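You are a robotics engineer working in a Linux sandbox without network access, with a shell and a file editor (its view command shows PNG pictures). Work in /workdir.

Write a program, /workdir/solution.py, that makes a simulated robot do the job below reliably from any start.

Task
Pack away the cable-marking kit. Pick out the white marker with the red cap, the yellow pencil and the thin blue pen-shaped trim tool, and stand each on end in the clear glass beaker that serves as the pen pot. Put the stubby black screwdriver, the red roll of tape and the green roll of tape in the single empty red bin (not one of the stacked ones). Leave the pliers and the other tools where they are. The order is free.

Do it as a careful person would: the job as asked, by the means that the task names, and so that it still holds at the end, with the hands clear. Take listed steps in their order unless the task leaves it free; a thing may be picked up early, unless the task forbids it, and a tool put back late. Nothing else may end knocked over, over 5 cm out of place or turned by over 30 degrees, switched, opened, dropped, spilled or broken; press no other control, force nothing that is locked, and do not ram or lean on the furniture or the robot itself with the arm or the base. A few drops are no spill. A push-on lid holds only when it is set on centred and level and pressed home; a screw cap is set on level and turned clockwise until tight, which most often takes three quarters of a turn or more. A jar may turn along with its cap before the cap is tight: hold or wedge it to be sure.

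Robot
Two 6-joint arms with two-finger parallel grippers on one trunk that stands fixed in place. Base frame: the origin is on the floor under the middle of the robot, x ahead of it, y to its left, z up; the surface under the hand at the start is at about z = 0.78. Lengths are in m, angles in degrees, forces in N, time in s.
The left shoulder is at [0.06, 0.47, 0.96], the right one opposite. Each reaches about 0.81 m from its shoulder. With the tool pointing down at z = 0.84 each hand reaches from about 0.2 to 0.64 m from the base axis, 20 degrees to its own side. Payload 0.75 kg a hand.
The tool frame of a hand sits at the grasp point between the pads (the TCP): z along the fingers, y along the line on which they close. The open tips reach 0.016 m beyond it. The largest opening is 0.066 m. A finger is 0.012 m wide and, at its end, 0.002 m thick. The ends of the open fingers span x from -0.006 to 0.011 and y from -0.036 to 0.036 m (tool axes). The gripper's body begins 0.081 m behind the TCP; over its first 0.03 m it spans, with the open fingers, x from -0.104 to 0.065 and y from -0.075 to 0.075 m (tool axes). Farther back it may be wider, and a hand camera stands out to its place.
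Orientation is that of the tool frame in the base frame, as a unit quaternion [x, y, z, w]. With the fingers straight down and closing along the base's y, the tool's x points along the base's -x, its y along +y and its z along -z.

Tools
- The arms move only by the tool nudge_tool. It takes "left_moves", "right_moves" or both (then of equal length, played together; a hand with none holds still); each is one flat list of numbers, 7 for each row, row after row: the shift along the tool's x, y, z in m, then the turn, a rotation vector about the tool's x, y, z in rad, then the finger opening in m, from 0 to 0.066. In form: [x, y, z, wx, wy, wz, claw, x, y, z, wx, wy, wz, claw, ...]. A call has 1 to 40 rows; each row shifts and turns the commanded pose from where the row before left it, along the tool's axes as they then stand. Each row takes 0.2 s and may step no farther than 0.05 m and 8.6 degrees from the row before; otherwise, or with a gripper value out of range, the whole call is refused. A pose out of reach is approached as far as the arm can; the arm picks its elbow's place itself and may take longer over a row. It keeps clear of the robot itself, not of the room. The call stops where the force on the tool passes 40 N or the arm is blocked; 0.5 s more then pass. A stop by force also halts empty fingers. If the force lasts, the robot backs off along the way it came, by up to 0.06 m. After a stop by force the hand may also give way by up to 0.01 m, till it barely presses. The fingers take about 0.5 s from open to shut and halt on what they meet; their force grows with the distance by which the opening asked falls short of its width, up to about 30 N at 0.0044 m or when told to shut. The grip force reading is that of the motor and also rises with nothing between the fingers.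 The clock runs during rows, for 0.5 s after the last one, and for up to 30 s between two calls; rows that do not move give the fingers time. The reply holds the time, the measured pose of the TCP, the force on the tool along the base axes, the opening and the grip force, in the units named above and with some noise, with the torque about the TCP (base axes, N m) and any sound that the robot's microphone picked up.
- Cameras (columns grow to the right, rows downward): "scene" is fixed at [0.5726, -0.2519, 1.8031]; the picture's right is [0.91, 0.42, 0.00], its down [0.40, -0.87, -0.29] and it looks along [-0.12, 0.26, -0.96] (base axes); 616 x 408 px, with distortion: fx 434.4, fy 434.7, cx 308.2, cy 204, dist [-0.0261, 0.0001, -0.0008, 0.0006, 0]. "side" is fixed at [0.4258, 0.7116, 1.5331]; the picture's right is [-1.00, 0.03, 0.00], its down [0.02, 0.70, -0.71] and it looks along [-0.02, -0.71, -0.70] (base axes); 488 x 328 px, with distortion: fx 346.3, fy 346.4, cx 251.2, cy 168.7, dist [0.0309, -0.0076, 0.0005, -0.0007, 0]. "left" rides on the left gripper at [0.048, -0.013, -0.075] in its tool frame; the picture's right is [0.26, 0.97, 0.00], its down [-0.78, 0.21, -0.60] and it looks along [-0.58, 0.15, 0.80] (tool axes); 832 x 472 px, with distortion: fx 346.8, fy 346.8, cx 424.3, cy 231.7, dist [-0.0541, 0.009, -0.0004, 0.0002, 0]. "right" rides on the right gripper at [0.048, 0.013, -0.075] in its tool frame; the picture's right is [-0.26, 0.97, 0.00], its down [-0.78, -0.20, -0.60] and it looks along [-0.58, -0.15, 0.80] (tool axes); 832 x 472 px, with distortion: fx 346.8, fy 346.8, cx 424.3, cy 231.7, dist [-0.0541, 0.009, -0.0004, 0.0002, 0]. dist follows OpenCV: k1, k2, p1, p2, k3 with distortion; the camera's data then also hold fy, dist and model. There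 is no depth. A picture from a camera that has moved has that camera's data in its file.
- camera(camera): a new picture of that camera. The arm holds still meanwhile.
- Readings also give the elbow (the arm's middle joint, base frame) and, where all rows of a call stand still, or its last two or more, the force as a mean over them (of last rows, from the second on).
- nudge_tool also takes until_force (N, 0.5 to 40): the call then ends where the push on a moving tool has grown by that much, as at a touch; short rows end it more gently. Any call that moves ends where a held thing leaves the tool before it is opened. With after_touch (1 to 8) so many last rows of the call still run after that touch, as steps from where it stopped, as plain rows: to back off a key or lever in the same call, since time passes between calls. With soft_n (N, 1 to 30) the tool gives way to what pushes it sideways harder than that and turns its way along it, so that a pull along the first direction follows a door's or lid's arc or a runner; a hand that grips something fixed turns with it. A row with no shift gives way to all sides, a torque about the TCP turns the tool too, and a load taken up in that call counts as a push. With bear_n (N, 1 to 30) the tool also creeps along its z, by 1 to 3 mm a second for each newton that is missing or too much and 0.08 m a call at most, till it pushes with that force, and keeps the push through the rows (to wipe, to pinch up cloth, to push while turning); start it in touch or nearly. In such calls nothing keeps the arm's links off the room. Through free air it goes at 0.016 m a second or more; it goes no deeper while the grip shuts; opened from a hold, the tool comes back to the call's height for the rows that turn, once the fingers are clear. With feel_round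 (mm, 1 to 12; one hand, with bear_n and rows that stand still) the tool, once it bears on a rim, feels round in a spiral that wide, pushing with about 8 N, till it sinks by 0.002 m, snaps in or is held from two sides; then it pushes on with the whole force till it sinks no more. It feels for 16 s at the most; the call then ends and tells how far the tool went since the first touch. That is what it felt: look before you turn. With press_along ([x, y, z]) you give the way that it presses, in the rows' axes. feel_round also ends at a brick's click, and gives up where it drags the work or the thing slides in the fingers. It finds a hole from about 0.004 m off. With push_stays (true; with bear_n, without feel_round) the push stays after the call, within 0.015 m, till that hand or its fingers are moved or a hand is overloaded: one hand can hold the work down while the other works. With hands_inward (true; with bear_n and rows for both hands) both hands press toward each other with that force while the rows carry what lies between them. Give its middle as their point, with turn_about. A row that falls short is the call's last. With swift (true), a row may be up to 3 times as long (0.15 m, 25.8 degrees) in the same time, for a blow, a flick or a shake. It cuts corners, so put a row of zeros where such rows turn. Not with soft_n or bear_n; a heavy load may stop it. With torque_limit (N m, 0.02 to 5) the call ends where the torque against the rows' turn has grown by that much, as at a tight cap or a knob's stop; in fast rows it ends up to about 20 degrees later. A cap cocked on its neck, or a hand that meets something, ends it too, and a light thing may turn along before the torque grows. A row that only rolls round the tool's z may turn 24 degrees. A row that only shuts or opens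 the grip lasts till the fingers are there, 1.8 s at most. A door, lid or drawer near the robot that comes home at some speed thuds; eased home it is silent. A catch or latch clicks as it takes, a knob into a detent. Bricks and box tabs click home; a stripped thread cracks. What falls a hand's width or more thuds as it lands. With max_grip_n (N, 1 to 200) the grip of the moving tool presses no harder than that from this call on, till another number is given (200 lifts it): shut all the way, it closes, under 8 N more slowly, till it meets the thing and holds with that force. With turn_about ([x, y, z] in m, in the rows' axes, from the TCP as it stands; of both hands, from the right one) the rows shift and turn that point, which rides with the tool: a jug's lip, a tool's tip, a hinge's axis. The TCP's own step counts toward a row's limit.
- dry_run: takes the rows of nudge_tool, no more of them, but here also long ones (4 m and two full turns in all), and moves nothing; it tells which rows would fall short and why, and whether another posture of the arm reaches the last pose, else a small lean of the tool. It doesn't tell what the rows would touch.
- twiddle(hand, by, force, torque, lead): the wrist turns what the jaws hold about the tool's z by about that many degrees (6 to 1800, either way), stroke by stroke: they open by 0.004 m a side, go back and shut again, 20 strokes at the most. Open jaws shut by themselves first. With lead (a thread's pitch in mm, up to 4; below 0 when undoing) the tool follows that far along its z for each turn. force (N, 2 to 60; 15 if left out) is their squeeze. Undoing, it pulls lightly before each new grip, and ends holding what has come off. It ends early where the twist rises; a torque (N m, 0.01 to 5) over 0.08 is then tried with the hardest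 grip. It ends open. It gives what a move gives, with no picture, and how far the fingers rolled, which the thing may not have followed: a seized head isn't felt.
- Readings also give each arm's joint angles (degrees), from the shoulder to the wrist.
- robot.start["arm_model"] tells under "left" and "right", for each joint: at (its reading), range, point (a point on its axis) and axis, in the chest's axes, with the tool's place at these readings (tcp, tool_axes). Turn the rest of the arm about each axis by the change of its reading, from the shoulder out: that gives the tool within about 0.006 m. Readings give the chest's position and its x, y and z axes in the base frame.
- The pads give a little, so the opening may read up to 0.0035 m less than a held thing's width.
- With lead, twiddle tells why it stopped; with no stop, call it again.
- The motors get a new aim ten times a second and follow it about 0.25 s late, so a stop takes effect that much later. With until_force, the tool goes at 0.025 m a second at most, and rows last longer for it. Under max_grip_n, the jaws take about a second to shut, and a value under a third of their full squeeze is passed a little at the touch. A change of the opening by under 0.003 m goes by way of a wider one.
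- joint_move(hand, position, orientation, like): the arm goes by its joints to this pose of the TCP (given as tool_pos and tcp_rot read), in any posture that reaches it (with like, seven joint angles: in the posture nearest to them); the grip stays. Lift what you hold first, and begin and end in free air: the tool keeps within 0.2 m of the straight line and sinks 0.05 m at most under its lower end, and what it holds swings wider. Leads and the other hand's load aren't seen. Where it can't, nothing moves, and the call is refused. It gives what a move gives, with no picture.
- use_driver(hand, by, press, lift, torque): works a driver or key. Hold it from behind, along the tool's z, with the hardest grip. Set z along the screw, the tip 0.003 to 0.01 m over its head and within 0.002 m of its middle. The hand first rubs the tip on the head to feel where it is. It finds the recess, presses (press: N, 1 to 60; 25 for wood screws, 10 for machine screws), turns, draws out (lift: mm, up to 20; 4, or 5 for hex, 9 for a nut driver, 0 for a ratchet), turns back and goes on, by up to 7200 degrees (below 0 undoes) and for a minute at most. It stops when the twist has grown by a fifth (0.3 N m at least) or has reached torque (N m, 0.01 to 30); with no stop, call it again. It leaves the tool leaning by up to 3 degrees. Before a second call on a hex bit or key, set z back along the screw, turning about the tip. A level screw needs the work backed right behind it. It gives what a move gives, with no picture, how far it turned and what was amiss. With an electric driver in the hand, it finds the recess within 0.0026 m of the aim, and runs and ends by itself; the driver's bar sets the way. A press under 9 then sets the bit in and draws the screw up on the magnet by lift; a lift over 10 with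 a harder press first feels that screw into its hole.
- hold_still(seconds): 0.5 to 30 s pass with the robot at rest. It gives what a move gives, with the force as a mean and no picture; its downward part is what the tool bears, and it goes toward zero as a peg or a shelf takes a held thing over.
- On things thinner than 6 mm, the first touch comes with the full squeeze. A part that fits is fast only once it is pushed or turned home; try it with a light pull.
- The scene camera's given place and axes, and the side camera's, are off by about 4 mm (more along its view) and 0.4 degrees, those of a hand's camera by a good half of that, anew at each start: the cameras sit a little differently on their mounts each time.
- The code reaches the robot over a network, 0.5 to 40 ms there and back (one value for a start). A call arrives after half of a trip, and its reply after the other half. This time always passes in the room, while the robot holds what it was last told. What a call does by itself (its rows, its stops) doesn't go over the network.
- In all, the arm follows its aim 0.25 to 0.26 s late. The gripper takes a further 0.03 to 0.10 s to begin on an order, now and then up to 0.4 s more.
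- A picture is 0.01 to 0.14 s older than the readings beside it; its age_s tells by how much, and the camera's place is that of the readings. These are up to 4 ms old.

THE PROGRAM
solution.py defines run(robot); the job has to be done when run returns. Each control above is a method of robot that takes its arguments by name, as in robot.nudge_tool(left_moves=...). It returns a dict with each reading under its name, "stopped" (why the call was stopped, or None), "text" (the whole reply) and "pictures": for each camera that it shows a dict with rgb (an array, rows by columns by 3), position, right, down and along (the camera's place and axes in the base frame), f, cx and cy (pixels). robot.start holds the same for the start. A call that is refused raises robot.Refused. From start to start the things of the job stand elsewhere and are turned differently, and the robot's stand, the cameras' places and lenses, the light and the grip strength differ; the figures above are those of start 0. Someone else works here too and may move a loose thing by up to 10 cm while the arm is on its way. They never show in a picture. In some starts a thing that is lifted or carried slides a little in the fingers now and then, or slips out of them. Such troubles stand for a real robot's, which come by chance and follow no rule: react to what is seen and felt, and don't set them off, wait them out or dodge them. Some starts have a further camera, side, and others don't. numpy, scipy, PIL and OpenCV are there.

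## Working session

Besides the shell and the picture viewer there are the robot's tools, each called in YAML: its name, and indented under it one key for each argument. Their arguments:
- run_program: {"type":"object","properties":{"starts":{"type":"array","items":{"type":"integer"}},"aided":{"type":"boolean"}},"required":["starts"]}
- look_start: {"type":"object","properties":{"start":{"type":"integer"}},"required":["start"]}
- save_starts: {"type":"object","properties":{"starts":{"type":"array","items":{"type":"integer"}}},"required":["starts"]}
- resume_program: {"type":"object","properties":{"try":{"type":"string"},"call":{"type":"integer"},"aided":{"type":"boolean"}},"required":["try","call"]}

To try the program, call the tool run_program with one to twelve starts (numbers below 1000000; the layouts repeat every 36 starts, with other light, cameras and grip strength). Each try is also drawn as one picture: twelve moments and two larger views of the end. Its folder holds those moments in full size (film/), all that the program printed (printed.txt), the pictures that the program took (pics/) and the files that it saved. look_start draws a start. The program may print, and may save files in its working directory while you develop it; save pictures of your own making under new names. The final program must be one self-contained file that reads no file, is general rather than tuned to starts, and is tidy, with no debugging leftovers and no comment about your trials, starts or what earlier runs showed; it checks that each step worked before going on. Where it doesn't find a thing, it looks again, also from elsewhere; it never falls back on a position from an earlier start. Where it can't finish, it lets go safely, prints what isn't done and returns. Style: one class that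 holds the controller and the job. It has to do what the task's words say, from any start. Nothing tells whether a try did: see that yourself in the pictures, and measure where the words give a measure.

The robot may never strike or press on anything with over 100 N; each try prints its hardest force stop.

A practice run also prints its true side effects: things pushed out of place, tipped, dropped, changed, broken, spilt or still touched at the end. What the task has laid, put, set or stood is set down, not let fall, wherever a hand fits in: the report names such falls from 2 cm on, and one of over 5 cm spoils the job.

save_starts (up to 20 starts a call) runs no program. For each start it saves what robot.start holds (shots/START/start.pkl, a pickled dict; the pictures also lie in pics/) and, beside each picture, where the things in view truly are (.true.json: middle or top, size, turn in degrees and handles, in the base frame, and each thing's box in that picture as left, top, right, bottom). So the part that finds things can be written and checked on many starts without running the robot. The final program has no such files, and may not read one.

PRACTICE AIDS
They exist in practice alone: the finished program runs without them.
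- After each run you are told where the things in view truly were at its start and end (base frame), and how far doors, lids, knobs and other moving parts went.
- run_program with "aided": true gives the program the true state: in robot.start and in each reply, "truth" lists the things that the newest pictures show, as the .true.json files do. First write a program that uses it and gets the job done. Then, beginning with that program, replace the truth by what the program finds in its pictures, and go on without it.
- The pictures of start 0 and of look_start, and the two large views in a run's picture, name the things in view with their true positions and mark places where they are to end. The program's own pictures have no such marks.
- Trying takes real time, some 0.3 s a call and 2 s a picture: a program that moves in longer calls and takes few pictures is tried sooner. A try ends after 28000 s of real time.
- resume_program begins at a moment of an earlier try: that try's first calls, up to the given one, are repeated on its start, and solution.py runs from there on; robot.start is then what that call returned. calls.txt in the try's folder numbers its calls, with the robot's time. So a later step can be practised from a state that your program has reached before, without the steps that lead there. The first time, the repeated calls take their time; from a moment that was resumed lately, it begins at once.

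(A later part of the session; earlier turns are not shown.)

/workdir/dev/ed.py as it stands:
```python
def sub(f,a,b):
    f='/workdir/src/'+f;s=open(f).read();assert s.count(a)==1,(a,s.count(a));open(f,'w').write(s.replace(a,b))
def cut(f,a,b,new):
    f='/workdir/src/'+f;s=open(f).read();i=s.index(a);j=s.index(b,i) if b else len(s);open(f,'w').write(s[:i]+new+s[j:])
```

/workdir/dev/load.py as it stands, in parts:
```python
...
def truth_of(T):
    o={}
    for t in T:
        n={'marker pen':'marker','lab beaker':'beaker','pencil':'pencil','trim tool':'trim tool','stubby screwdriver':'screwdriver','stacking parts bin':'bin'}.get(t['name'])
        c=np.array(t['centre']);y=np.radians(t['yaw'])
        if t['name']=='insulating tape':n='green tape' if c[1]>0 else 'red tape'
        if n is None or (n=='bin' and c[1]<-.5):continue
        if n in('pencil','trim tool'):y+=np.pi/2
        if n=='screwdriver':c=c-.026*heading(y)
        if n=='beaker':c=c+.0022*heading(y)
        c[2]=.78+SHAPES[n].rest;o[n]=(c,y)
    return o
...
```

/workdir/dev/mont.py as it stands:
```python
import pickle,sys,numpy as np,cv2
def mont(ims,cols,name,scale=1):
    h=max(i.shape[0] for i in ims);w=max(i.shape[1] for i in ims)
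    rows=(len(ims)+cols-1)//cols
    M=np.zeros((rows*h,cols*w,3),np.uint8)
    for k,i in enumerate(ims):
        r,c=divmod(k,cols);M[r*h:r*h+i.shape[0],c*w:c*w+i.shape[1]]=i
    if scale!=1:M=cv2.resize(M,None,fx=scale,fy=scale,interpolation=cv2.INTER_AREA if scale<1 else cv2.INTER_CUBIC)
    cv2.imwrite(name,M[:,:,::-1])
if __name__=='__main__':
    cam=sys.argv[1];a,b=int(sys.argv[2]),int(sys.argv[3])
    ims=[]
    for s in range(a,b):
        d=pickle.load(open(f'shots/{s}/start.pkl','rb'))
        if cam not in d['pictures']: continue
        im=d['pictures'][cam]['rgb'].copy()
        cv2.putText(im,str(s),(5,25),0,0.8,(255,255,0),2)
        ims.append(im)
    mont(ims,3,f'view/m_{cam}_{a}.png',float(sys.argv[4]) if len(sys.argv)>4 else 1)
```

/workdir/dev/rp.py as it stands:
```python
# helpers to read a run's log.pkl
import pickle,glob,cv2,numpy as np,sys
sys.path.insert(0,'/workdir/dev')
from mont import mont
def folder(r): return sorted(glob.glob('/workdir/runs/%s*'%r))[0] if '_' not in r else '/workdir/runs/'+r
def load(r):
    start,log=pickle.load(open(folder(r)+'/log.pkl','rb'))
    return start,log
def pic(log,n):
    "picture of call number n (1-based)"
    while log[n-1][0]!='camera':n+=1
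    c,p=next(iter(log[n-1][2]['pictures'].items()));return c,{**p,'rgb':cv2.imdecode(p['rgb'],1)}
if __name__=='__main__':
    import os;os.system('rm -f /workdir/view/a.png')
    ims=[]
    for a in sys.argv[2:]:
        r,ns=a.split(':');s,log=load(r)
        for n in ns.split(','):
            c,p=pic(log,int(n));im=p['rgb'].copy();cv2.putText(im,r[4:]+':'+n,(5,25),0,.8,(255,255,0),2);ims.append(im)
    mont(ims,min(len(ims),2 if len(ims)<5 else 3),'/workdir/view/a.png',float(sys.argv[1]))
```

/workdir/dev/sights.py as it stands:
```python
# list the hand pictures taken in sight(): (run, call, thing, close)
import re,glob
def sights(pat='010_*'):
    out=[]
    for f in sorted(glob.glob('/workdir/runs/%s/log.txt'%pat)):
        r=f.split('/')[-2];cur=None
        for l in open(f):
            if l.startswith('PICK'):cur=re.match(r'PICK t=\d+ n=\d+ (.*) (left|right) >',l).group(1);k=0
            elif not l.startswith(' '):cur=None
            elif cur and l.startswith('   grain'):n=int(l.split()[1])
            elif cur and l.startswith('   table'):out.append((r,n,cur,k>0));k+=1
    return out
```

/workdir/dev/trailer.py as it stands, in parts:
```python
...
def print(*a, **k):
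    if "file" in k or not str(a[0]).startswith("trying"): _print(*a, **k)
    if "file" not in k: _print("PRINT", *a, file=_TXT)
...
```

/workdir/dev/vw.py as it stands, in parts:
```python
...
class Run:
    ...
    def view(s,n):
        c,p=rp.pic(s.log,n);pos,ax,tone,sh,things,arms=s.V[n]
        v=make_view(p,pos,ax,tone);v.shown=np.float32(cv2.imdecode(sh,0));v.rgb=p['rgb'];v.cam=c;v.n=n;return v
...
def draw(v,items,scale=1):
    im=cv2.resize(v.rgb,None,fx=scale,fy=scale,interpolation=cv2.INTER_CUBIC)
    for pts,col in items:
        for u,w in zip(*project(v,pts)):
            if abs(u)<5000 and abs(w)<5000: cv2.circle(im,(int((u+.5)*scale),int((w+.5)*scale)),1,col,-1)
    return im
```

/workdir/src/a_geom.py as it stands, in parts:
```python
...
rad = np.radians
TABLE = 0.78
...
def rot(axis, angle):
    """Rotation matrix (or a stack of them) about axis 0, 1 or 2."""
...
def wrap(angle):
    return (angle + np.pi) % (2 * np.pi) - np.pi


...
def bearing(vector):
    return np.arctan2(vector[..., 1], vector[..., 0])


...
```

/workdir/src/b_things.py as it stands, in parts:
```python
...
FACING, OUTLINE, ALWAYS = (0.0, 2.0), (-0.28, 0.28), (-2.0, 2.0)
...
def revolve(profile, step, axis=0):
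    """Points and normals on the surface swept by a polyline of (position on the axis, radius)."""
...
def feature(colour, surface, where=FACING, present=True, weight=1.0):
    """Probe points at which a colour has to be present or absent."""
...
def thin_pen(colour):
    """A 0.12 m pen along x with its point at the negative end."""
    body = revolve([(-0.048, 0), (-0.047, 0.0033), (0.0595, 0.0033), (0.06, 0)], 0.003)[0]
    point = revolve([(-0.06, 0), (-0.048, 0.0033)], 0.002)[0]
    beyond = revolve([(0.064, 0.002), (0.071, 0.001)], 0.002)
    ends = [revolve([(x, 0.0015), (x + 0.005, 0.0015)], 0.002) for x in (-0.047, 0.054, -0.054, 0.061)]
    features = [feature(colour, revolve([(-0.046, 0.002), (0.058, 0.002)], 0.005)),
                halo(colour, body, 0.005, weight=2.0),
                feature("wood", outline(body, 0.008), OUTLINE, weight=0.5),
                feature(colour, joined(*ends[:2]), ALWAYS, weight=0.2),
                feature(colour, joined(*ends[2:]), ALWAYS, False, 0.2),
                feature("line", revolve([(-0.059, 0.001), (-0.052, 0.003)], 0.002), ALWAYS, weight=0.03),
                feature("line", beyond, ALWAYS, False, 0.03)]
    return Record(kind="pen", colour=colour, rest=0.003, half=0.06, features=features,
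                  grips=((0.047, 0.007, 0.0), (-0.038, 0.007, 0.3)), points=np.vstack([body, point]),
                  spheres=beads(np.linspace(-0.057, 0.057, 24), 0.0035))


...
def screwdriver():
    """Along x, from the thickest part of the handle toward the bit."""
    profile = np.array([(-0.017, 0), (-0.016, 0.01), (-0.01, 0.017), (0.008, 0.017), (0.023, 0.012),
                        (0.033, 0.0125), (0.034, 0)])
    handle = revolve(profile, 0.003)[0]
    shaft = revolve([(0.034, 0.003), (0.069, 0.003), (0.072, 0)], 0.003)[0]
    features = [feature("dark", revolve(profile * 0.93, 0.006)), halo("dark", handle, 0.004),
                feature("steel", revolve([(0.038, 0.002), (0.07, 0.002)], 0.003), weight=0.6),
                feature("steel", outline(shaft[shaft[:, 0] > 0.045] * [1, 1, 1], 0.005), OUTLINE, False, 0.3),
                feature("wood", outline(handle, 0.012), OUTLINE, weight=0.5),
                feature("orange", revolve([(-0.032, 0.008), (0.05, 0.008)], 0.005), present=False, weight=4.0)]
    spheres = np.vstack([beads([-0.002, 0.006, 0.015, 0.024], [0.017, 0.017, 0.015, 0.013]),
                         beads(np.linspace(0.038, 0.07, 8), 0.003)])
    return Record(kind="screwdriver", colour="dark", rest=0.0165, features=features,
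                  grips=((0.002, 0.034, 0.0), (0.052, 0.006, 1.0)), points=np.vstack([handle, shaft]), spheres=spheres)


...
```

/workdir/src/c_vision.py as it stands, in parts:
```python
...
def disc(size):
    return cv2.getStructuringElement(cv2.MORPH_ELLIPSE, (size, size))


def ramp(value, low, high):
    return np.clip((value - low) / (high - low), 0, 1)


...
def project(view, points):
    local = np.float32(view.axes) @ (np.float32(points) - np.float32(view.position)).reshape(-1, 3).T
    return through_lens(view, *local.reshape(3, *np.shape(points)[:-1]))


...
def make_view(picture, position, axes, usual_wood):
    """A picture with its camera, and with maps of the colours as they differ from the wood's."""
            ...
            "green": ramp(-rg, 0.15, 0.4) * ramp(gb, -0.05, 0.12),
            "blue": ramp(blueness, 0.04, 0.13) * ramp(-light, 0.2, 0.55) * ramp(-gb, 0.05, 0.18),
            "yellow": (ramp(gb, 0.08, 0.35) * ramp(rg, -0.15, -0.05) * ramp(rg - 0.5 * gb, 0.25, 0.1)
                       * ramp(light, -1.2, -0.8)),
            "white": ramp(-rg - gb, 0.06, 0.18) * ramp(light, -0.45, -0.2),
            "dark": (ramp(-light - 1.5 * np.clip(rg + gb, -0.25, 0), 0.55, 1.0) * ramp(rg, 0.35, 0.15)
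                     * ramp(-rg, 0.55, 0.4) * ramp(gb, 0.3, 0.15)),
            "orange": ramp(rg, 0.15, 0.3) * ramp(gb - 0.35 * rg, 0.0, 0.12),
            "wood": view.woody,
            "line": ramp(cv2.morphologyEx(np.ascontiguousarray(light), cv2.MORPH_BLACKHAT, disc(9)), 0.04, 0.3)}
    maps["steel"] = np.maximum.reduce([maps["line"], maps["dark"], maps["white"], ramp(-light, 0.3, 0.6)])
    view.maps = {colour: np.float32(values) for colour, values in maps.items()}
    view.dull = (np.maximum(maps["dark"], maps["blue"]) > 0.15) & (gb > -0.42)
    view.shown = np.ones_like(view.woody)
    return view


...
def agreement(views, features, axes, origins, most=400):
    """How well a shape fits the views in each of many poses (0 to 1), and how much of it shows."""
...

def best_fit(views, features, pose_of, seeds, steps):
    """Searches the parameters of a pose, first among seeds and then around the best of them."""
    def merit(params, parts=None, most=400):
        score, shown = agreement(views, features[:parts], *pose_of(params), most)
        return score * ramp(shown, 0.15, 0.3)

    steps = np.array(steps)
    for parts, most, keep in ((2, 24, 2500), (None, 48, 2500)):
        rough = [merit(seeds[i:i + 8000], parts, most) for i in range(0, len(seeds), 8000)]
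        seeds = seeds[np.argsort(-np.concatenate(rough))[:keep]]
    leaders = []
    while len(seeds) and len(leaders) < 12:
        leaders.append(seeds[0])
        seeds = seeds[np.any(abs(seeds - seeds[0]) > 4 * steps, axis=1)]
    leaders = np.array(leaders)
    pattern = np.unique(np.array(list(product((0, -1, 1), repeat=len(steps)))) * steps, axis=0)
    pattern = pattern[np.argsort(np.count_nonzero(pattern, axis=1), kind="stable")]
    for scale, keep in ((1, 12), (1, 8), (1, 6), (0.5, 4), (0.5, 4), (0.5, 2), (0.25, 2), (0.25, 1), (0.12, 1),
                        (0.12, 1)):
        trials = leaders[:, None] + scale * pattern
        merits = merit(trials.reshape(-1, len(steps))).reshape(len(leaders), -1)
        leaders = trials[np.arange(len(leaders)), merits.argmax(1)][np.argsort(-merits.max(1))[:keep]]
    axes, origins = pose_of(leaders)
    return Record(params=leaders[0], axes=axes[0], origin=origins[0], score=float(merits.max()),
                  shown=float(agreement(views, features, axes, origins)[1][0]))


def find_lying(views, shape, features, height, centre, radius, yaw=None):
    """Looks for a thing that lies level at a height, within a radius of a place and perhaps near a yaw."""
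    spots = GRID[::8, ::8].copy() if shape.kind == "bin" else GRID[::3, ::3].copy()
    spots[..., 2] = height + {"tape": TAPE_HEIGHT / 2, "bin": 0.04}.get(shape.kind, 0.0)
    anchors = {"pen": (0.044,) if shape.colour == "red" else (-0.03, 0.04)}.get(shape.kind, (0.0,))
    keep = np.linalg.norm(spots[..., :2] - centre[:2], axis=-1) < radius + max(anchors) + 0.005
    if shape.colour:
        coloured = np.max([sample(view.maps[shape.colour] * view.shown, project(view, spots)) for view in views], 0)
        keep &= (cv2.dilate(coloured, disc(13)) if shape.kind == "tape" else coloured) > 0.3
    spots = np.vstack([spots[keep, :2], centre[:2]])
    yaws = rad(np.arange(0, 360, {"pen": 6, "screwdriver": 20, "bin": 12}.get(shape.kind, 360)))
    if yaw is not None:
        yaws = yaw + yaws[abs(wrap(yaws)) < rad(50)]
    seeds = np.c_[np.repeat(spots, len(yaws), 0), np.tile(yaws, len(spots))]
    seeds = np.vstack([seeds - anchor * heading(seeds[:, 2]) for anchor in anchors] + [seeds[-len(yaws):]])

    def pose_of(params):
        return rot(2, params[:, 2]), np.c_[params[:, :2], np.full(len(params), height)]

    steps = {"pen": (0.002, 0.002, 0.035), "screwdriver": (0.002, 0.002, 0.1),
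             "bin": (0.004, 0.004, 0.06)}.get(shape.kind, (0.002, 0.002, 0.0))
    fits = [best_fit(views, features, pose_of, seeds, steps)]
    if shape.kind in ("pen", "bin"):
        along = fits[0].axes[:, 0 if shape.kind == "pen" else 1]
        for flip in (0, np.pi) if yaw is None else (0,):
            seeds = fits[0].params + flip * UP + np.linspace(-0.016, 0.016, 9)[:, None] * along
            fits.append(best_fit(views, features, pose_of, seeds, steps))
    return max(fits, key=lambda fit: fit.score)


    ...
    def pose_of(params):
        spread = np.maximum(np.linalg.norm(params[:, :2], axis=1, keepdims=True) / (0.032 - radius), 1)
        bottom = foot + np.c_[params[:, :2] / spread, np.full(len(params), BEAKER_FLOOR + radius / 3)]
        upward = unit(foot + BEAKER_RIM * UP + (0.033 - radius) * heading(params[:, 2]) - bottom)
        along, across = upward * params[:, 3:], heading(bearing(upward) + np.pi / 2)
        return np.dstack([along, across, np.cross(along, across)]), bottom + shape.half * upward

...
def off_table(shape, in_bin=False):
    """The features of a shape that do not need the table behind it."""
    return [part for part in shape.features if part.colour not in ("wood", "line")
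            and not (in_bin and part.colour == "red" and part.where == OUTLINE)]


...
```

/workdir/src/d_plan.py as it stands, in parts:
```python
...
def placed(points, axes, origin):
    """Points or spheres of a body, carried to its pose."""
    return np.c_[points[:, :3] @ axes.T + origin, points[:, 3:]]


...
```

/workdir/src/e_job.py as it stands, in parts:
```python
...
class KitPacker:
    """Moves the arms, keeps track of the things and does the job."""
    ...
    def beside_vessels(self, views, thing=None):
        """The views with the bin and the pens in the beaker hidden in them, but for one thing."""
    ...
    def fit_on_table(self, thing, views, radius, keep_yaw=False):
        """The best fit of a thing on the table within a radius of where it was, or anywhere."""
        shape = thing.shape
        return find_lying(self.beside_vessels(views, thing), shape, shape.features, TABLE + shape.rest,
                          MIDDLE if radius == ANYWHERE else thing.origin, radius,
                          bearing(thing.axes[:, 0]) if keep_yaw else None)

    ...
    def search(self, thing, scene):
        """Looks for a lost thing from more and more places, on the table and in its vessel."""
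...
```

```bash
cd /workdir/dev && sed -i "s/y=np.radians(t\['yaw'\])/y=np.radians(t.get('yaw',0))/" load.py && OMP_NUM_THREADS=1 python3 t3.py keep; python3 -c "
from vw import *
R=Run('010_start10')
for n in (72,100,150): print([t for t in R.log[n-1][2].get('truth',[]) if t['name'] in ('stubby screwdriver','marker pen','pencil','insulating tape')])
"
```

```text
start10 |s 0.85 0,0 0° |F 0.91 -3,-6 -1° |F 0.90 2,-6 0° |F 0.86 2,-6 0° |F 0.89 -1,-7 6° |T 0.84 0,-6 -5°
start11 |s 0.79 0,0 -5° |F 0.79 0,0 -3° |T 0.84 1,2 -3°
start12 |s 0.88 0,0 -2° |F 0.91 4,-4 1° |F 0.92 0,-0 -2° |T 0.91 -1,-2 -0°
start13 |s 0.87 0,0 1° |F 0.76 -1,-2 1° |F 0.72 2,-3 1° |T 0.63 6,2 -5° |F 0.58 -6,-1 1° |F 0.79 -1,-2 1° |F 0.73 0,-2 -1° |T 0.63 7,2 -5° |F 0.74 -3,-3 7° |T 0.72 -1,-3 4°
start14 |s 0.87 0,0 -5° |F 0.90 -4,1 -1° |T 0.90 -4,1 -1°
start15 |s 0.87 0,0 -5° |F 0.87 -3,2 1° |T 0.84 -3,2 1°
start16 |s 0.80 0,0 -3° |F 0.90 1,4 -1° |T 0.83 3,5 -3°
start17 |s 0.89 0,0 3° |F 0.91 0,-2 -1° |T 0.86 1,-3 1°
start18 |s 0.81 0,0 4° |F 0.89 5,1 -1° |F 0.81 4,2 -3° |F 0.85 4,2 -2° |F 0.81 3,2 -2° |F 0.90 5,1 -1° |F 0.81 4,1 -2° |F 0.89 5,1 -1° |F 0.82 3,2 -2°
start19 |s 0.88 0,0 -4° |F 0.91 -0,1 0° |T 0.80 -3,3 -1°
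start20 |s 0.88 0,0 -0° |F 0.93 -5,-1 0° |F 0.85 -1,1 -3° |T 0.83 1,-2 -2°
start21 |s 0.84 0,0 -4° |F 0.84 -1,-0 1° |T 0.69 -3,2 -21°
[{'name': 'marker pen', 'centre': [0.47, 0.322, 0.789], 'size': [0.135, 0.02, 0.018], 'yaw': -40.0, 'tilt': 0, 'foot_top_z': [0.78, 0.798]}, {'name': 'pencil', 'centre': [0.32, 0.203, 0.783], 'size': [0.007, 0.12, 0.006], 'yaw': 125.0, 'tilt': 0, 'foot_top_z': [0.78, 0.786]}, {'name': 'stubby screwdriver', 'centre': [0.335, -0.359, 0.796], 'size': [0.095, 0.036, 0.033], 'yaw': -38.0, 'tilt': 0, 'foot_top_z': [0.78, 0.813], 'handles': [[0.314, -0.343, 0.796]]}, {'name': 'insulating tape', 'centre': [0.376, -0.126, 0.804], 'size': [0.062, 0.062, 0.019], 'yaw': 167.0, 'tilt': 24, 'foot_top_z': [0.782, 0.826]}, {'name': 'insulating tape', 'centre': [0.389, -0.079, 0.792], 'size': [0.062, 0.062, 0.019], 'yaw': -65.0, 'tilt': 0, 'foot_top_z': [0.783, 0.802]}]
[{'name': 'marker pen', 'centre': [0.47, 0.322, 0.789], 'size': [0.135, 0.02, 0.018], 'yaw': -40.0, 'tilt': 0, 'foot_top_z': [0.78, 0.798]}, {'name': 'pencil', 'centre': [0.32, 0.203, 0.783], 'size': [0.007, 0.12, 0.006], 'yaw': 125.0, 'tilt': 0, 'foot_top_z': [0.78, 0.786]}, {'name': 'stubby screwdriver', 'centre': [0.335, -0.359, 0.796], 'size': [0.095, 0.036, 0.033], 'yaw': -38.0, 'tilt': 0, 'foot_top_z': [0.78, 0.813], 'handles': [[0.314, -0.343, 0.796]]}, {'name': 'insulating tape', 'centre': [0.376, -0.126, 0.804], 'size': [0.062, 0.062, 0.019], 'yaw': 167.0, 'tilt': 24, 'foot_top_z': [0.782, 0.826]}, {'name': 'insulating tape', 'centre': [0.389, -0.079, 0.792], 'size': [0.062, 0.062, 0.019], 'yaw': -65.0, 'tilt': 0, 'foot_top_z': [0.783, 0.802]}]
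[{'name': 'marker pen', 'centre': [0.541, -0.037, 0.97], 'size': [0.135, 0.02, 0.018], 'yaw': 103.0, 'tilt': 80, 'foot_top_z': [0.902, 1.039]}, {'name': 'pencil', 'centre': [0.564, -0.039, 0.841], 'size': [0.007, 0.12, 0.006], 'yaw': 11.0, 'tilt': 69, 'foot_top_z': [0.784, 0.899]}, {'name': 'stubby screwdriver', 'centre': [0.335, -0.359, 0.796], 'size': [0.095, 0.036, 0.033], 'yaw': -38.0, 'tilt': 0, 'foot_top_z': [0.78, 0.813], 'handles': [[0.314, -0.343, 0.796]]}, {'name': 'insulating tape', 'centre': [0.376, -0.126, 0.804], 'size': [0.062, 0.062, 0.019], 'yaw': 167.0, 'tilt': 24, 'foot_top_z': [0.782, 0.826]}, {'name': 'insulating tape', 'centre': [0.389, -0.079, 0.792], 'size': [0.062, 0.062, 0.019], 'yaw': -65.0, 'tilt': 0, 'foot_top_z': [0.783, 0.802]}]
```

```bash
cd /workdir/dev && cat > t1.py <<'EOF'
from vw import *
from mont import mont
D=pickle.load(open('/tmp/sd.pkl','rb'))
class RR: start=pickle.load(open('/workdir/shots/0/start.pkl','rb'))
K=KitPacker(RR);ims=[]
for r,n,close,p,V,things,T in D:
    if (r[9:],n) not in [('13',99),('13',108),('13',218)] and not (r[9:] in('21','19','14') and close==True):continue
    v=make_view(p,*V[:3]);v.shown=np.float32(cv2.imdecode(V[3],0));v.rgb=p['rgb']
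    for k,(pl,ax,o) in things.items():
        t=K.things[k];t.place,t.axes,t.origin=pl,ax.copy(),o.copy()
    t=K.things['screwdriver'];f=K.fit_on_table(t,[v],.012,True)
    print(r,n,[round(float(agreement([v],[x],f.axes[None],f.origin[None])[0][0])**(2/x.weight),2) for x in t.shape.features])
    im=draw(v,[(placed(t.shape.points[::2],f.axes,f.origin),(0,255,0))]);im2=np.uint8(np.dstack([v.maps['dark'],v.shown*.5,v.maps['steel']])*255)
    ims+= [im[:330,220:650],im2[:330,220:650]]
mont(ims[:12],4,'/workdir/view/a.png',1)
EOF
OMP_NUM_THREADS=1 python3 t1.py
```

```text
010_start13 99 [0.86, 0.94, 0.78, 0.95, 0.41, 0.99]
010_start13 108 [0.69, 0.99, 0.47, 0.91, 0.73, 0.99]
010_start13 218 [0.94, 0.98, 0.81, 0.66, 0.55, 1.0]
010_start14 85 [0.98, 0.99, 0.82, 0.89, 0.99, 1.0]
010_start19 73 [0.96, 1.0, 0.56, 0.93, 1.0, 1.0]
010_start21 84 [0.9, 0.96, 0.89, 0.23, 0.72, 1.0]
```

View /workdir/view/a.png

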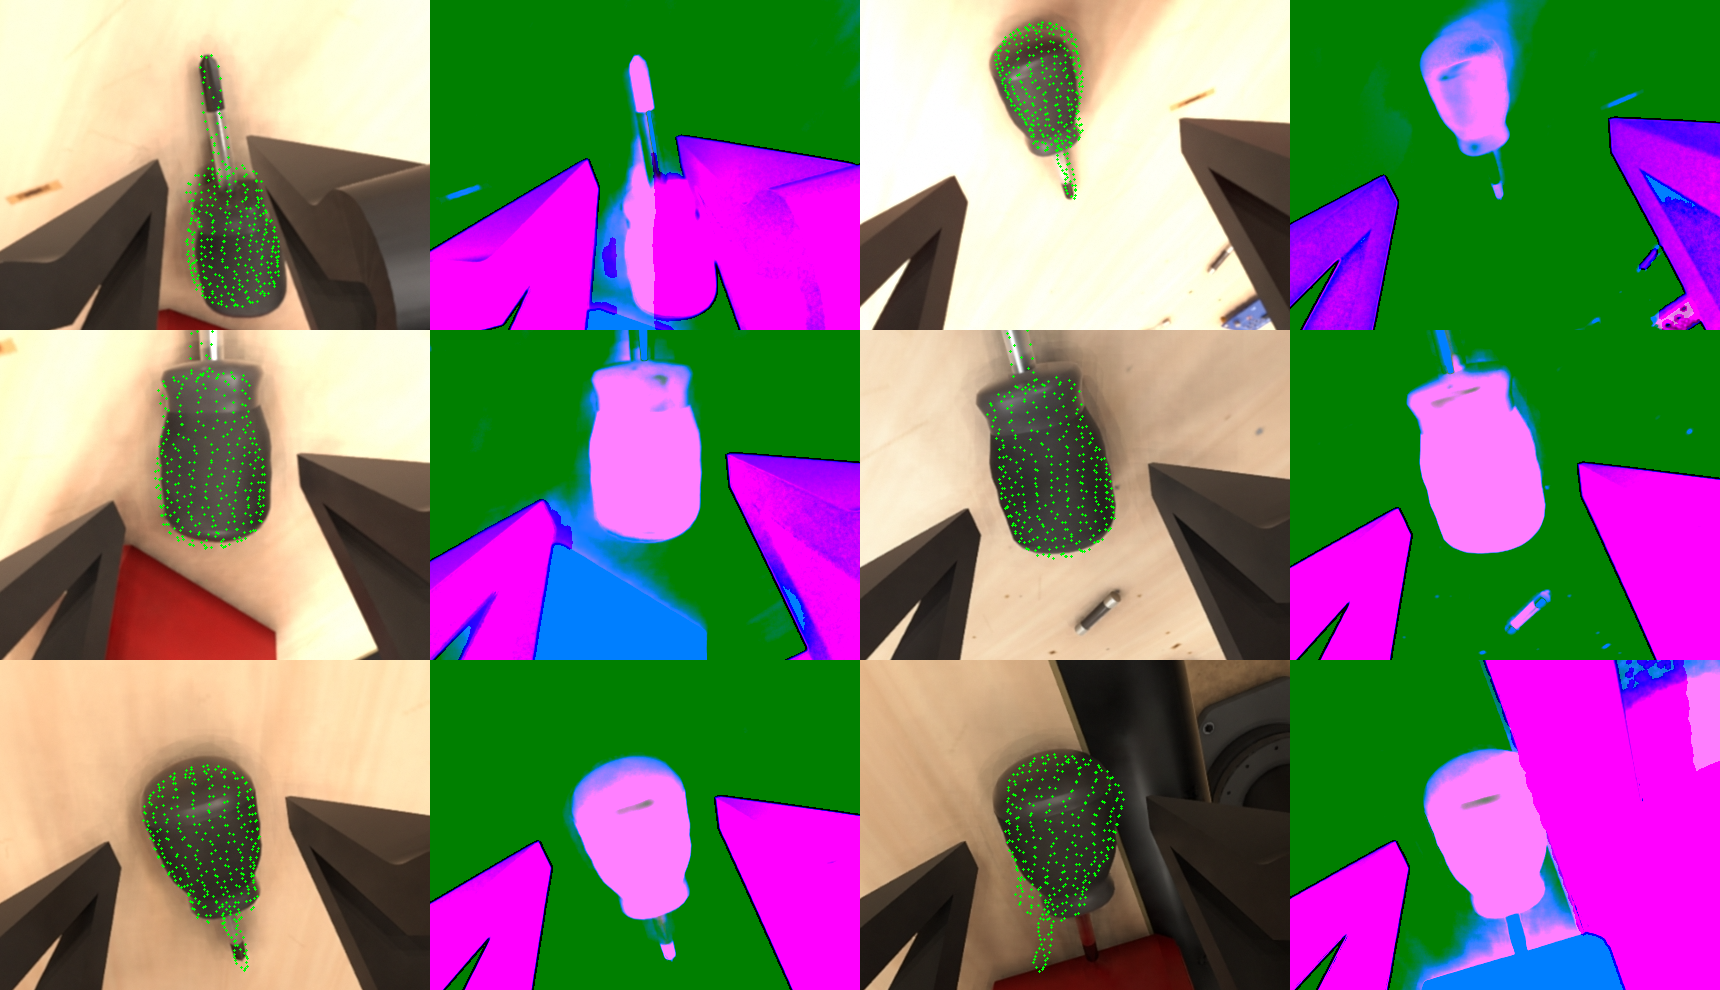

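```bash
cd /workdir/dev && python3 - <<'EOF'
from ed import *
sub('b_things.py','''    profile = np.array([(-0.017, 0), (-0.016, 0.01), (-0.01, 0.017), (0.008, 0.017), (0.023, 0.012),
                        (0.033, 0.0125), (0.034, 0)])''','''    profile = np.array([(-0.018, 0), (-0.017, 0.011), (-0.01, 0.0172), (0.008, 0.0175), (0.025, 0.013),
                        (0.033, 0.0145), (0.035, 0)])''')
sub('b_things.py','''shaft[shaft[:, 0] > 0.045] * [1, 1, 1]''','''shaft[shaft[:, 0] > 0.045]''')
sub('b_things.py','''[0.017, 0.017, 0.015, 0.013]''','''[0.017, 0.017, 0.015, 0.014]''')
sub('c_vision.py','''def best_fit(views, features, pose_of, seeds, steps):
    """Searches the parameters of a pose, first among seeds and then around the best of them."""
    def merit(params, parts=None, most=400):
        score, shown = agreement(views, features[:parts], *pose_of(params), most)
        return score * ramp(shown, 0.15, 0.3)
''','''def best_fit(views, features, pose_of, seeds, steps, surprise=None):
    """Searches the parameters of a pose, first among seeds and then around the best of them."""
    def merit(params, parts=None, most=400):
        score, shown = agreement(views, features[:parts], *pose_of(params), most)
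        return score * ramp(shown, 0.15, 0.3) * (0.8 + 0.2 / (1 + surprise(params)) if surprise else 1.0)
''')
sub('c_vision.py','''    steps = {"pen": (0.002, 0.002, 0.035)''','''    def surprise(params):
        return 0.0 if yaw is None or shape.kind == "tape" else ((params[:, 2] - yaw) / rad(15)) ** 2

    steps = {"pen": (0.002, 0.002, 0.035)''')
sub('c_vision.py','''fits = [best_fit(views, features, pose_of, seeds, steps)]''','''fits = [best_fit(views, features, pose_of, seeds, steps, surprise)]''')
sub('c_vision.py','''fits.append(best_fit(views, features, pose_of, seeds, steps))''','''fits.append(best_fit(views, features, pose_of, seeds, steps, surprise))''')
sub('e_job.py','''        shape = thing.shape
        return find_lying(self.beside_vessels(views, thing), shape, shape.features, TABLE''','''        shape = thing.shape
        features = [part for part in shape.features if not (keep_yaw and part.colour == "wood")]
        return find_lying(self.beside_vessels(views, thing), shape, features, TABLE''')
EOF
OMP_NUM_THREADS=1 python3 t3.py keep; cat sc1.py
```

```text
start10 |s 0.86 0,0 2° |F 0.90 -3,-6 1° |F 0.90 3,-5 0° |F 0.87 2,-6 2° |F 0.88 -1,-6 7° |T 0.84 -2,-6 -1°
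start11 |s 0.79 0,0 -5° |F 0.83 -0,1 -3° |T 0.85 -2,2 -3°
start12 |s 0.87 0,0 -2° |F 0.92 3,-1 -2° |F 0.91 -1,-0 -3° |T 0.91 -2,0 -4°
start13 |s 0.87 0,0 2° |F 0.77 -4,0 -1° |F 0.83 -1,-2 0° |T 0.83 3,-2 0° |F 0.63 -6,-0 1° |F 0.79 -1,-2 2° |F 0.84 0,-2 0° |T 0.83 4,-3 -1° |F 0.85 -4,-3 6° |T 0.83 -3,-4 2°
start14 |s 0.87 0,0 -5° |F 0.90 -5,2 -5° |T 0.89 -4,2 -2°
start15 |s 0.87 0,0 -5° |F 0.86 -3,4 -2° |T 0.84 -3,4 -3°
start16 |s 0.80 0,0 -3° |F 0.88 1,3 -2° |T 0.82 3,4 -3°
start17 |s 0.90 0,0 3° |F 0.88 0,-2 -0° |T 0.83 1,-3 1°
start18 |s 0.81 0,0 2° |F 0.88 4,-1 -1° |F 0.88 3,0 -1° |F 0.87 5,0 -1° |F 0.88 3,1 -1° |F 0.88 3,-1 -1° |F 0.88 2,1 -1° |F 0.88 3,-1 -1° |F 0.88 3,1 -1°
start19 |s 0.89 0,0 -3° |F 0.88 0,2 -0° |T 0.78 -1,2 -0°
start20 |s 0.86 0,0 -0° |F 0.93 -3,-1 -0° |F 0.88 -0,-1 -1° |T 0.83 2,-2 -1°
start21 |s 0.83 0,0 -3° |F 0.86 -2,1 0° |T 0.60 -2,2 -2°
# scene detection over logged runs: true scores and false scores
from load import *
import rp
NM={'marker':'marker pen','beaker':'lab beaker','pencil':'pencil','trim tool':'trim tool','screwdriver':'stubby screwdriver','bin':'stacking parts bin','red tape':'insulating tape','green tape':'insulating tape'}
class R: pass
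def scenes(r):
    s,log=rp.load(r);R.start=s;K=KitPacker(R);last=s
    for n,(name,kw,rep) in enumerate(log,1):
        if isinstance(rep,str):continue
        if name!='camera':last=rep;K.reading=rep;continue
        if kw['camera']=='scene' and last['left_tool_pos'][1]>.4 and last['right_tool_pos'][1]<-.4:
            p=rp.pic(log,n)[1];R.camera=lambda camera:{'pictures':{'scene':p}}
            v=K.look('scene')
            if K.edge is None:K.bare,K.edge=table_top(v);hide(v,edging(K.edge))
            yield n,K,v,rep.get('truth'),p
def parts(v,shape,fit,feats=None):
    return [round(float(((agreement([v],[f],fit.axes[None],fit.origin[None])[0][0])**(2/f.weight)-.04)/.96),2) for f in feats or shape.features]
if __name__=='__main__':
  for r in sys.argv[1:]:
    out={n:[] for n in SHAPES};S=list(scenes(r))
    for i,(n,K,v,T,p) in enumerate(S):
        if i not in (0,3,len(S)-1):continue
        for t in K.things.values():
            sh=t.shape;fit=find_lying([v] if t.name=='bin' else K.beside_bin([v]),sh,sh.features,TABLE+sh.rest,MIDDLE,.55)
            if t.name=='bin':t.place,t.axes,t.origin='table',fit.axes,fit.origin
            o=fit.origin+(.026*fit.axes[:,0] if t.name=='screwdriver' else 0)
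            d=min([np.linalg.norm((np.array(u['centre'])-o)[:2]) for u in T if u['name']==NM[t.name]]+[9])
            out[t.name].append(('%.2f' if d<.015 else '(%.2f)')%fit.score)
            if d<.015 and fit.score<.75 and i==0:print('   low',t.name,parts(v,sh,fit))
    print(r[4:],*['%s %s'%(k[:3],' '.join(x)) for k,x in out.items()],sep=' | ',flush=True)
```

```bash
cd /workdir/dev && cat > t4.py <<'EOF'
from vw import *
from sights import sights
import os
if not os.path.exists('/tmp/pens.pkl'):
    D=[];last=None
    for r,n,name,close in sights():
        if name not in('pencil','trim tool'):continue
        if last!=r:R=Run(r);last=r
        T=[t for k in range(n) if isinstance(R.log[k][2],dict) for t in R.log[k][2].get('truth',[])]
        D.append((r,n,name,close,rp.pic(R.log,n)[1],R.V[n],truth_of(T)[name]))
    pickle.dump(D,open('/tmp/pens.pkl','wb'))
D=pickle.load(open('/tmp/pens.pkl','rb'))
class RR: start=pickle.load(open('/workdir/shots/0/start.pkl','rb'))
K=KitPacker(RR);out='';last=None;ims=[];bad=0
for r,n,name,close,p,V,T in D:
    v=make_view(p,*V[:3]);v.shown=np.float32(cv2.imdecode(V[3],0));v.rgb=p['rgb']
    for k,(pl,ax,o) in V[4].items():
        t=K.things[k];t.place,t.axes,t.origin=pl,ax.copy(),o.copy()
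    t=K.things[name]
    if r!=last:out+='\n'+r[9:];last=r
    was=abs(wrap(bearing(t.axes[:,0])-T[1]))>1.5
    if not close:out+=' || '+name[:3]+(' FLIP' if was else '')
    sc=[]
    if was:t.origin=t.origin+.0125*t.axes[:,0]
    o=t.origin
    for fl in (0,1):
        t.axes=rot(2,T[1]+np.pi*fl);t.origin=o-fl*.0125*t.axes[:,0];f=K.fit_on_table(t,[v],.012,True);sc.append(f.score)
        if fl==0:f0=f
    out+=' %s%.2f %+.3f'%('c'*close,sc[0],sc[0]-sc[1]);bad+=sc[0]<sc[1] and not close
    if not close:
        u,w=[int(x[0]) for x in project(v,(f0.origin-.054*f0.axes[:,0])[None])]
        u2,w2=[int(x[0]) for x in project(v,(f0.origin+.062*f0.axes[:,0])[None])]
        im=cv2.copyMakeBorder(v.rgb,2000,2000,2000,2000,0);c=lambda u,w:im[w+2000-50:w+2050,u+1950:u+2050] if max(abs(u),abs(w))<1500 else im[:100,:100]
        im=np.hstack([c(u,w),c(u2,w2)]).copy();cv2.putText(im,r[9:]+' %+.2f'%(sc[0]-sc[1]),(2,12),0,.45,(0,0,255),1);ims.append(im)
print(out,'\nbad',bad)
from mont import mont
mont(ims,6,'/workdir/view/a.png',1.4)
EOF
OMP_NUM_THREADS=1 python3 t4.py
```

```text
10 || tri 0.98 +0.044 c0.97 +0.044 || pen FLIP 0.94 -0.013 c0.94 -0.021
11 || tri 0.95 +0.011 c0.96 +0.013 || pen FLIP 0.94 -0.020 c0.93 -0.031
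12 || tri 0.93 +0.018 c0.95 +0.017 || pen 0.98 +0.044 c0.97 +0.044
13 || tri 0.96 -0.010 c0.96 -0.017 || pen FLIP 0.94 -0.024 c0.93 -0.031 || pen 0.96 +0.019 c0.93 +0.006
14 || tri 0.98 +0.044 c0.97 +0.045 || pen 0.98 +0.044 c0.98 +0.044 || pen 0.93 -0.021 c0.93 -0.033
15 || tri 0.94 +0.006 c0.97 +0.003 || pen 0.98 +0.044 c0.98 +0.044
16 || tri 0.96 +0.022 c0.95 +0.015 || pen 0.98 +0.044 c0.98 +0.044
17 || tri 0.98 +0.044 c0.97 +0.045 || pen 0.98 +0.044 c0.98 +0.044
18 || tri FLIP 0.96 -0.015 c0.96 -0.013 || pen 0.98 +0.044 c0.98 +0.045 || pen 0.92 +0.002 c0.91 +0.017
19 || tri FLIP 0.94 +0.017 c0.95 +0.019 || pen 0.93 +0.010 c0.92 +0.009
20 || tri 0.90 -0.002 c0.91 +0.039 || tri 0.92 -0.028 c0.93 -0.040 || pen FLIP 0.95 +0.017 c0.92 -0.005 || pen 0.98 +0.044 c0.97 +0.045
21 || tri 0.98 +0.044 c0.98 +0.044 || pen 0.98 +0.044 c0.97 +0.044 
bad 8
```

View /workdir/view/a.png

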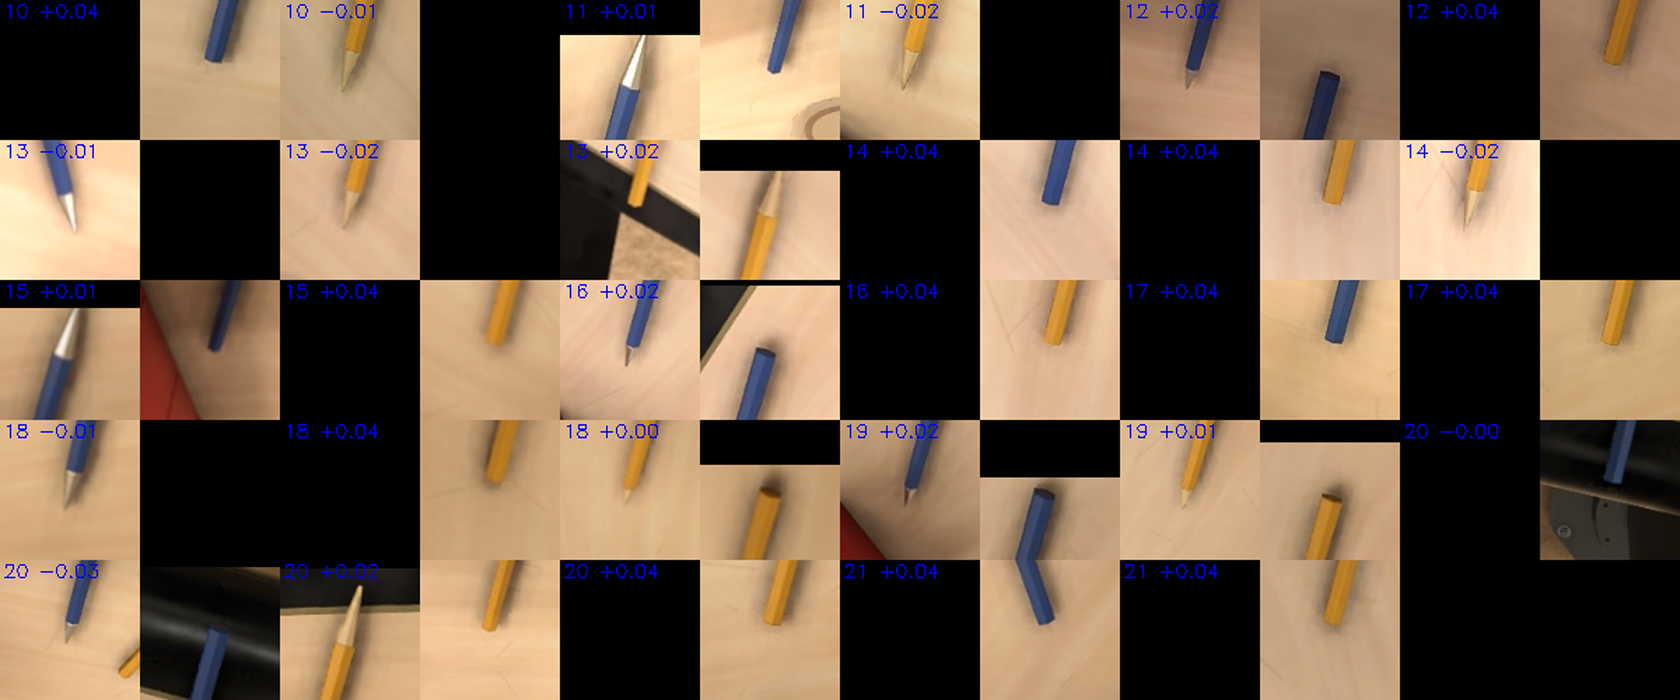

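```bash
cd /workdir/dev && python3 - <<'EOF'
from ed import *
sub('b_things.py','''                feature("line", revolve([(-0.059, 0.001), (-0.052, 0.003)], 0.002), ALWAYS, weight=0.03),
                feature("line", beyond, ALWAYS, False, 0.03)]''','''                feature("edgy", revolve([(-0.058, 0.001), (-0.054, 0.002)], 0.001), ALWAYS, weight=0.04),
                feature("edgy", revolve([(0.067, 0.002), (0.071, 0.001)], 0.001), ALWAYS, False, 0.04)]''')
sub('b_things.py','''    beyond = revolve([(0.064, 0.002), (0.071, 0.001)], 0.002)
''','')
sub('c_vision.py','''            "wood": view.woody,
''','''            "wood": view.woody,
            "edgy": cv2.dilate(ramp(slope, 0.012, 0.035), disc(5)),
''')
sub('c_vision.py','''not in ("wood", "line")''','''not in ("wood", "edgy", "steel")''')
EOF
OMP_NUM_THREADS=1 python3 t4.py
```

```text
10 || tri 0.97 +0.056 c0.97 +0.051 || pen FLIP 0.96 +0.043 c0.96 +0.041
11 || tri 0.97 +0.060 c0.98 +0.036 || pen FLIP 0.96 +0.028 c0.96 +0.014
12 || tri 0.95 +0.069 c0.98 +0.079 || pen 0.97 +0.039 c0.97 +0.018
13 || tri 0.97 +0.055 c0.97 +0.038 || pen FLIP 0.96 +0.019 c0.95 +0.025 || pen 0.91 -0.030 c0.92 -0.006
14 || tri 0.97 +0.030 c0.97 +0.053 || pen 0.97 +0.035 c0.97 +0.050 || pen 0.96 +0.031 c0.95 +0.047
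15 || tri 0.95 +0.038 c0.97 +0.022 || pen 0.97 +0.035 c0.97 +0.031
16 || tri 0.96 +0.057 c0.98 +0.034 || pen 0.97 +0.049 c0.97 +0.049
17 || tri 0.97 +0.053 c0.97 +0.032 || pen 0.97 +0.034 c0.97 +0.042
18 || tri FLIP 0.97 +0.055 c0.97 +0.035 || pen 0.97 +0.025 c0.97 +0.049 || pen 0.94 +0.022 c0.94 +0.039
19 || tri FLIP 0.94 +0.040 c0.98 +0.036 || pen 0.95 +0.038 c0.95 +0.032
20 || tri 0.89 -0.002 c0.90 -0.000 || tri 0.94 +0.042 c0.96 +0.022 || pen FLIP 0.96 +0.074 c0.95 +0.044 || pen 0.97 +0.051 c0.97 +0.060
21 || tri 0.97 +0.054 c0.97 +0.046 || pen 0.97 +0.031 c0.97 +0.030 
bad 2
```

```bash
cd /workdir && python3 - <<'EOF'
import re,glob,numpy as np
for f in sorted(glob.glob('runs/010_*/log.txt')):
    cur=None;berr=np.zeros(3)
    for l in open(f):
        if l.startswith('PICK'):name=re.match(r'PICK t=\d+ n=\d+ (.*) (left|right) >',l).group(1)
        if l.startswith('PUT') and 'beaker' in l:cur=f[14:16]+' '+name[:3]+' '+l.split()[3][0]
        elif not l.startswith(' '):
            if cur:print(cur)
            cur=None
        m=re.search(r'err \[(.*?)\]',l)
        if 'table beaker' in l and m:
            berr=np.array(m.group(1).split(),int);berr[2]=0
            if cur:cur+=' B%s %s'%(re.search(r'(\d\.\d\d) sh',l).group(1),berr[:2])
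        if cur and l.startswith('   held'):cur+=' H'+' '.join(l.split()[2:-1])
        if cur and 'HOLD' in l and m:cur+=' %s'%(np.array(m.group(1).split(),int)-berr)
        if cur and l.startswith('  release'):cur+=' c'+l.split()[2]
EOF
```

```text
10 tri l c0.8 [-3  1  1] H0.91 sh 0.78 [2.5 0.2] swing -0.9 B0.83 [ 3 -2] c0.6 [-4  1 -2] [-3  2  0] [-3  2 -1]
10 pen l c1.0 [-1  3 -8] H0.96 sh 0.88 [3.2 0. ] swing -1.2 B0.76 [ 2 -2] c0.8 [  0   5 -11] [ -1   5 -11] [  0   5 -11]
10 mar l c0.9 [-2  3  0] H0.86 sh 1.00 [1.8 1.8] swing 0.0 B0.78 [ 2 -1] c0.9 [-1  1  0] [0 1 0] [-1  1  1]
11 tri l c1.1 [ 3 -1  0] H0.97 sh 0.75 [-0.8 0.7] swing -0.7 B0.78 [-4  3] c1.1 [3 1 0] [ 2  0 -1] [ 2  1 -2]
11 pen l c0.8 [ 0  0 -7] H0.97 sh 0.85 [ 3.7 -0.2] swing -0.4 B0.78 [-5  3] c0.4 [  1   0 -11] [  1   1 -11] [  0   0 -10]
11 mar l c2.0 [ 0 -2  1] H0.70 sh 0.65 [-4.5 8.8] swing -81.7 B0.75 [-4  2] c619.2 c735.7 [ 37  14 -62] [ 37  14 -61] [ 37  14 -62] [ 37  14 -62]
11 mar l c2.0 [ 1  0 -1] H0.80 sh 1.00 [ 3. -1.8] swing -1.3 B0.73 [-5  2] c1.8 [ 0  3 -4] [ 0  2 -4] [ 0  2 -5]
12 tri l c0.6 [-4 -1  1] H0.72 sh 0.71 [-1.7 -3.2] swing 3.3 B0.80 [-9 -2] c0.5 [-3 -1  0] [-4 -1  0] [-3 -1  1]
12 pen l c1.2 [-4 -3  6] H0.94 sh 0.88 [5. 1.5] swing 2.8 B0.77 [-9 -2] c0.9 [-3  0  0] [-3 -1  0] [-3 -1  0]
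12 mar l c6.5 [-2 -1  1] H0.90 sh 0.90 [-4. -0.5] swing -0.3 B0.74 [-10  -2] c6.5 [-1  0 -2] [-1  1 -2] [-1  1 -3]
13 tri r c1.1 [-3  3 -9] H0.98 sh 0.67 [ 4. -2.3] swing -0.4 B0.83 [-10  -8] c1.0 [ -5   0 -12] [ -5   0 -11] [ -5   0 -12]
13 pen l c1.1 [ -3   4 -14] H0.96 sh 0.88 [ 1. -2.] swing 1.2 B0.78 [-10  -8] c1.2 [ -3   3 -12] [ -2   3 -13] [ -2   3 -13]
13 mar l c5.8 [-5 -1 -2] H0.69 sh 0.81 [-2.7 3.5] swing 0.6 B0.75 [-10 -10] c5.8 [-1 -1  0] [-1 -1  1] [-1  0  2]
14 tri l c0.4 [0 1 0] H0.91 sh 0.73 [1.8 4.3] swing 1.9 B0.83 [  1 -13] c0.2 [ 3  1 -2] [ 3  1 -2] [ 3  2 -3]
14 pen l c0.3 [-16  20  -9] H0.95 sh 0.96 [2. 8.] swing -26.7 B0.83 [  2 -13] c0.5 [  0   1 -11] [  1   2 -12] [  0   3 -12]
14 mar l c4.6 [-3 -1  1] H0.83 sh 0.97 [-0.5 0.7] swing 3.5 B0.79 [  2 -13] c4.6 [ 1  0 -1] [0 0 3] [0 0 2]
15 tri l c0.7 [0 0 1] H0.98 sh 0.73 [4. 0.7] swing 0.4 B0.82 [2 1] c1.0 [-1 -2  3] [-2 -2  3] [-2 -3  3]
15 pen l c0.6 [0 1 3] H0.89 sh 0.89 [ 13.2 -13.5] swing -7.7 B0.82 [1 1] c0.6 [ 5 12 -3] [ 5 11 -4] [ 5 12 -3]
15 mar l c3.5 [0 2 4] H0.93 sh 0.97 [-1.8 3.3] swing -0.1 B0.79 [2 2] c3.5 [-3 -2  6] [-3 -2  4] [-4 -2  4]
16 tri l c0.6 [ 1  3 -1] H0.98 sh 0.62 [-3.2 -4.7] swing 4.0 B0.83 [-16 -14] c0.5 [ 5  7 -3] [ 5  6 -2] [ 3  7 -4]
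16 pen l c0.6 [2 2 1] H0.94 sh 0.92 [ 4. -1.2] swing -3.8 B0.86 [-17 -15] c0.6 [ 4  3 -4] [ 3  3 -3] [ 3  4 -3]
16 mar l c3.8 [ 0 -4 -1] H0.75 sh 0.92 [-0.5 -1.5] swing -2.0 B0.68 [-16 -14] B0.68 [-16 -14] c3.7 [ 1 -1  1] [ 0 -2  0] [ 0 -2  1]
17 tri l c0.4 [ 1 -2  2] H0.91 sh 0.74 [ 7. -2.2] swing -1.9 B0.86 [-1 -1] c0.1 [ 0  1 -3] [-1  0 -4] [ 0  1 -4]
17 pen l c0.3 [ 0 -2  3] H0.92 sh 0.89 [6.5 3.7] swing 2.1 B0.80 [-2 -1] c0.1 [ 2  0 -5] [ 2  0 -5] [ 1 -1 -4]
17 mar l c2.6 [-1 -1  2] H0.97 sh 1.00 [1.2 0.5] swing 0.1 B0.79 [-1 -1] c2.6 [ 0 -1  0] [ 1 -1  0] [ 0 -1  0]
18 tri l c0.7 [-2  6 -8] H0.76 sh 0.74 [5.2 6.8] swing 1.7 B0.81 [10 -1] c0.2 [ -1   3 -14] [  0   4 -14] [  1   4 -15]
18 pen l c0.9 [-1  2 -2] H0.93 sh 0.79 [0.8 2.5] swing -2.4 B0.75 [10 -2] c0.9 [ 0  5 -2] [ 0  5 -2] [-1  5 -3]
18 mar l c2.1 [0 2 2] H0.95 sh 0.95 [-0.3 1.5] swing -0.1 B0.74 [10 -1] c2.0 [0 2 3] [-1  2  2] [1 2 2]
19 tri l c0.5 [-1  1  3] H0.78 sh 0.69 [-8.5 -6. ] swing 6.1 B0.83 [-11   2] c0.5 [ 3  6 -1] [ 4  6 -1] [ 4  7 -1]
19 pen l c0.9 [-1  2  1] H0.95 sh 0.89 [-0.3 1. ] swing 1.1 B0.77 [-11   2] c0.8 [0 1 0] [0 0 0] [1 0 0]
19 mar l c3.2 [2 2 1] H0.94 sh 1.00 [ 8. -8.] swing -2.4 B0.79 [-11   2] c2.9 [ 1  9 -7] [ 1  9 -7] [ 1  8 -6]
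20 tri l c1.4 [ 3  2 10] H0.99 sh 0.68 [-1. 0.7] swing -0.4 B0.81 [ 4 -6] c1.3 [3 2 8] [3 2 8] [3 2 8]
20 pen l c2.2
20 pen l c1.3 [-2 -2  3] H0.94 sh 0.82 [4. 2.8] swing -0.6 B0.67 [ 5 -6] B0.67 [ 5 -6] c0.8 [-2  1 -3] [-2 -1 -2] [-3 -1 -2]
20 mar l c1.6 [ 0 -2  1] H0.76 sh 0.73 [ 4. -18.5] swing -10.9 B0.70 [ 4 -6] B0.70 [ 4 -6] c2.1 [-8 -8  5] [-9 -9  5] [-8 -9  5]
21 tri r c0.6 [0 0 6] H0.97 sh 0.79 [7.5 2.2] swing 1.2 B0.83 [-6  4] c0.1 [ 0 -1 -3] [ 1 -2 -2] [ 1  0 -2]
21 pen l c1.4 [7 2 9] H0.95 sh 0.85 [ 5. -1.2] swing -0.4 B0.84 [-7  3] c0.9 [ 2 -1  0] [ 2 -1  0] [ 1 -1 -1]
21 mar l c3.9 [-2 -1  4] H0.98 sh 0.99 [1.5 2. ] swing 0.4 B0.81 [-6  3] c3.7 [ 0 -3  2] [-18  16  -5] [-19  15  -6]
```

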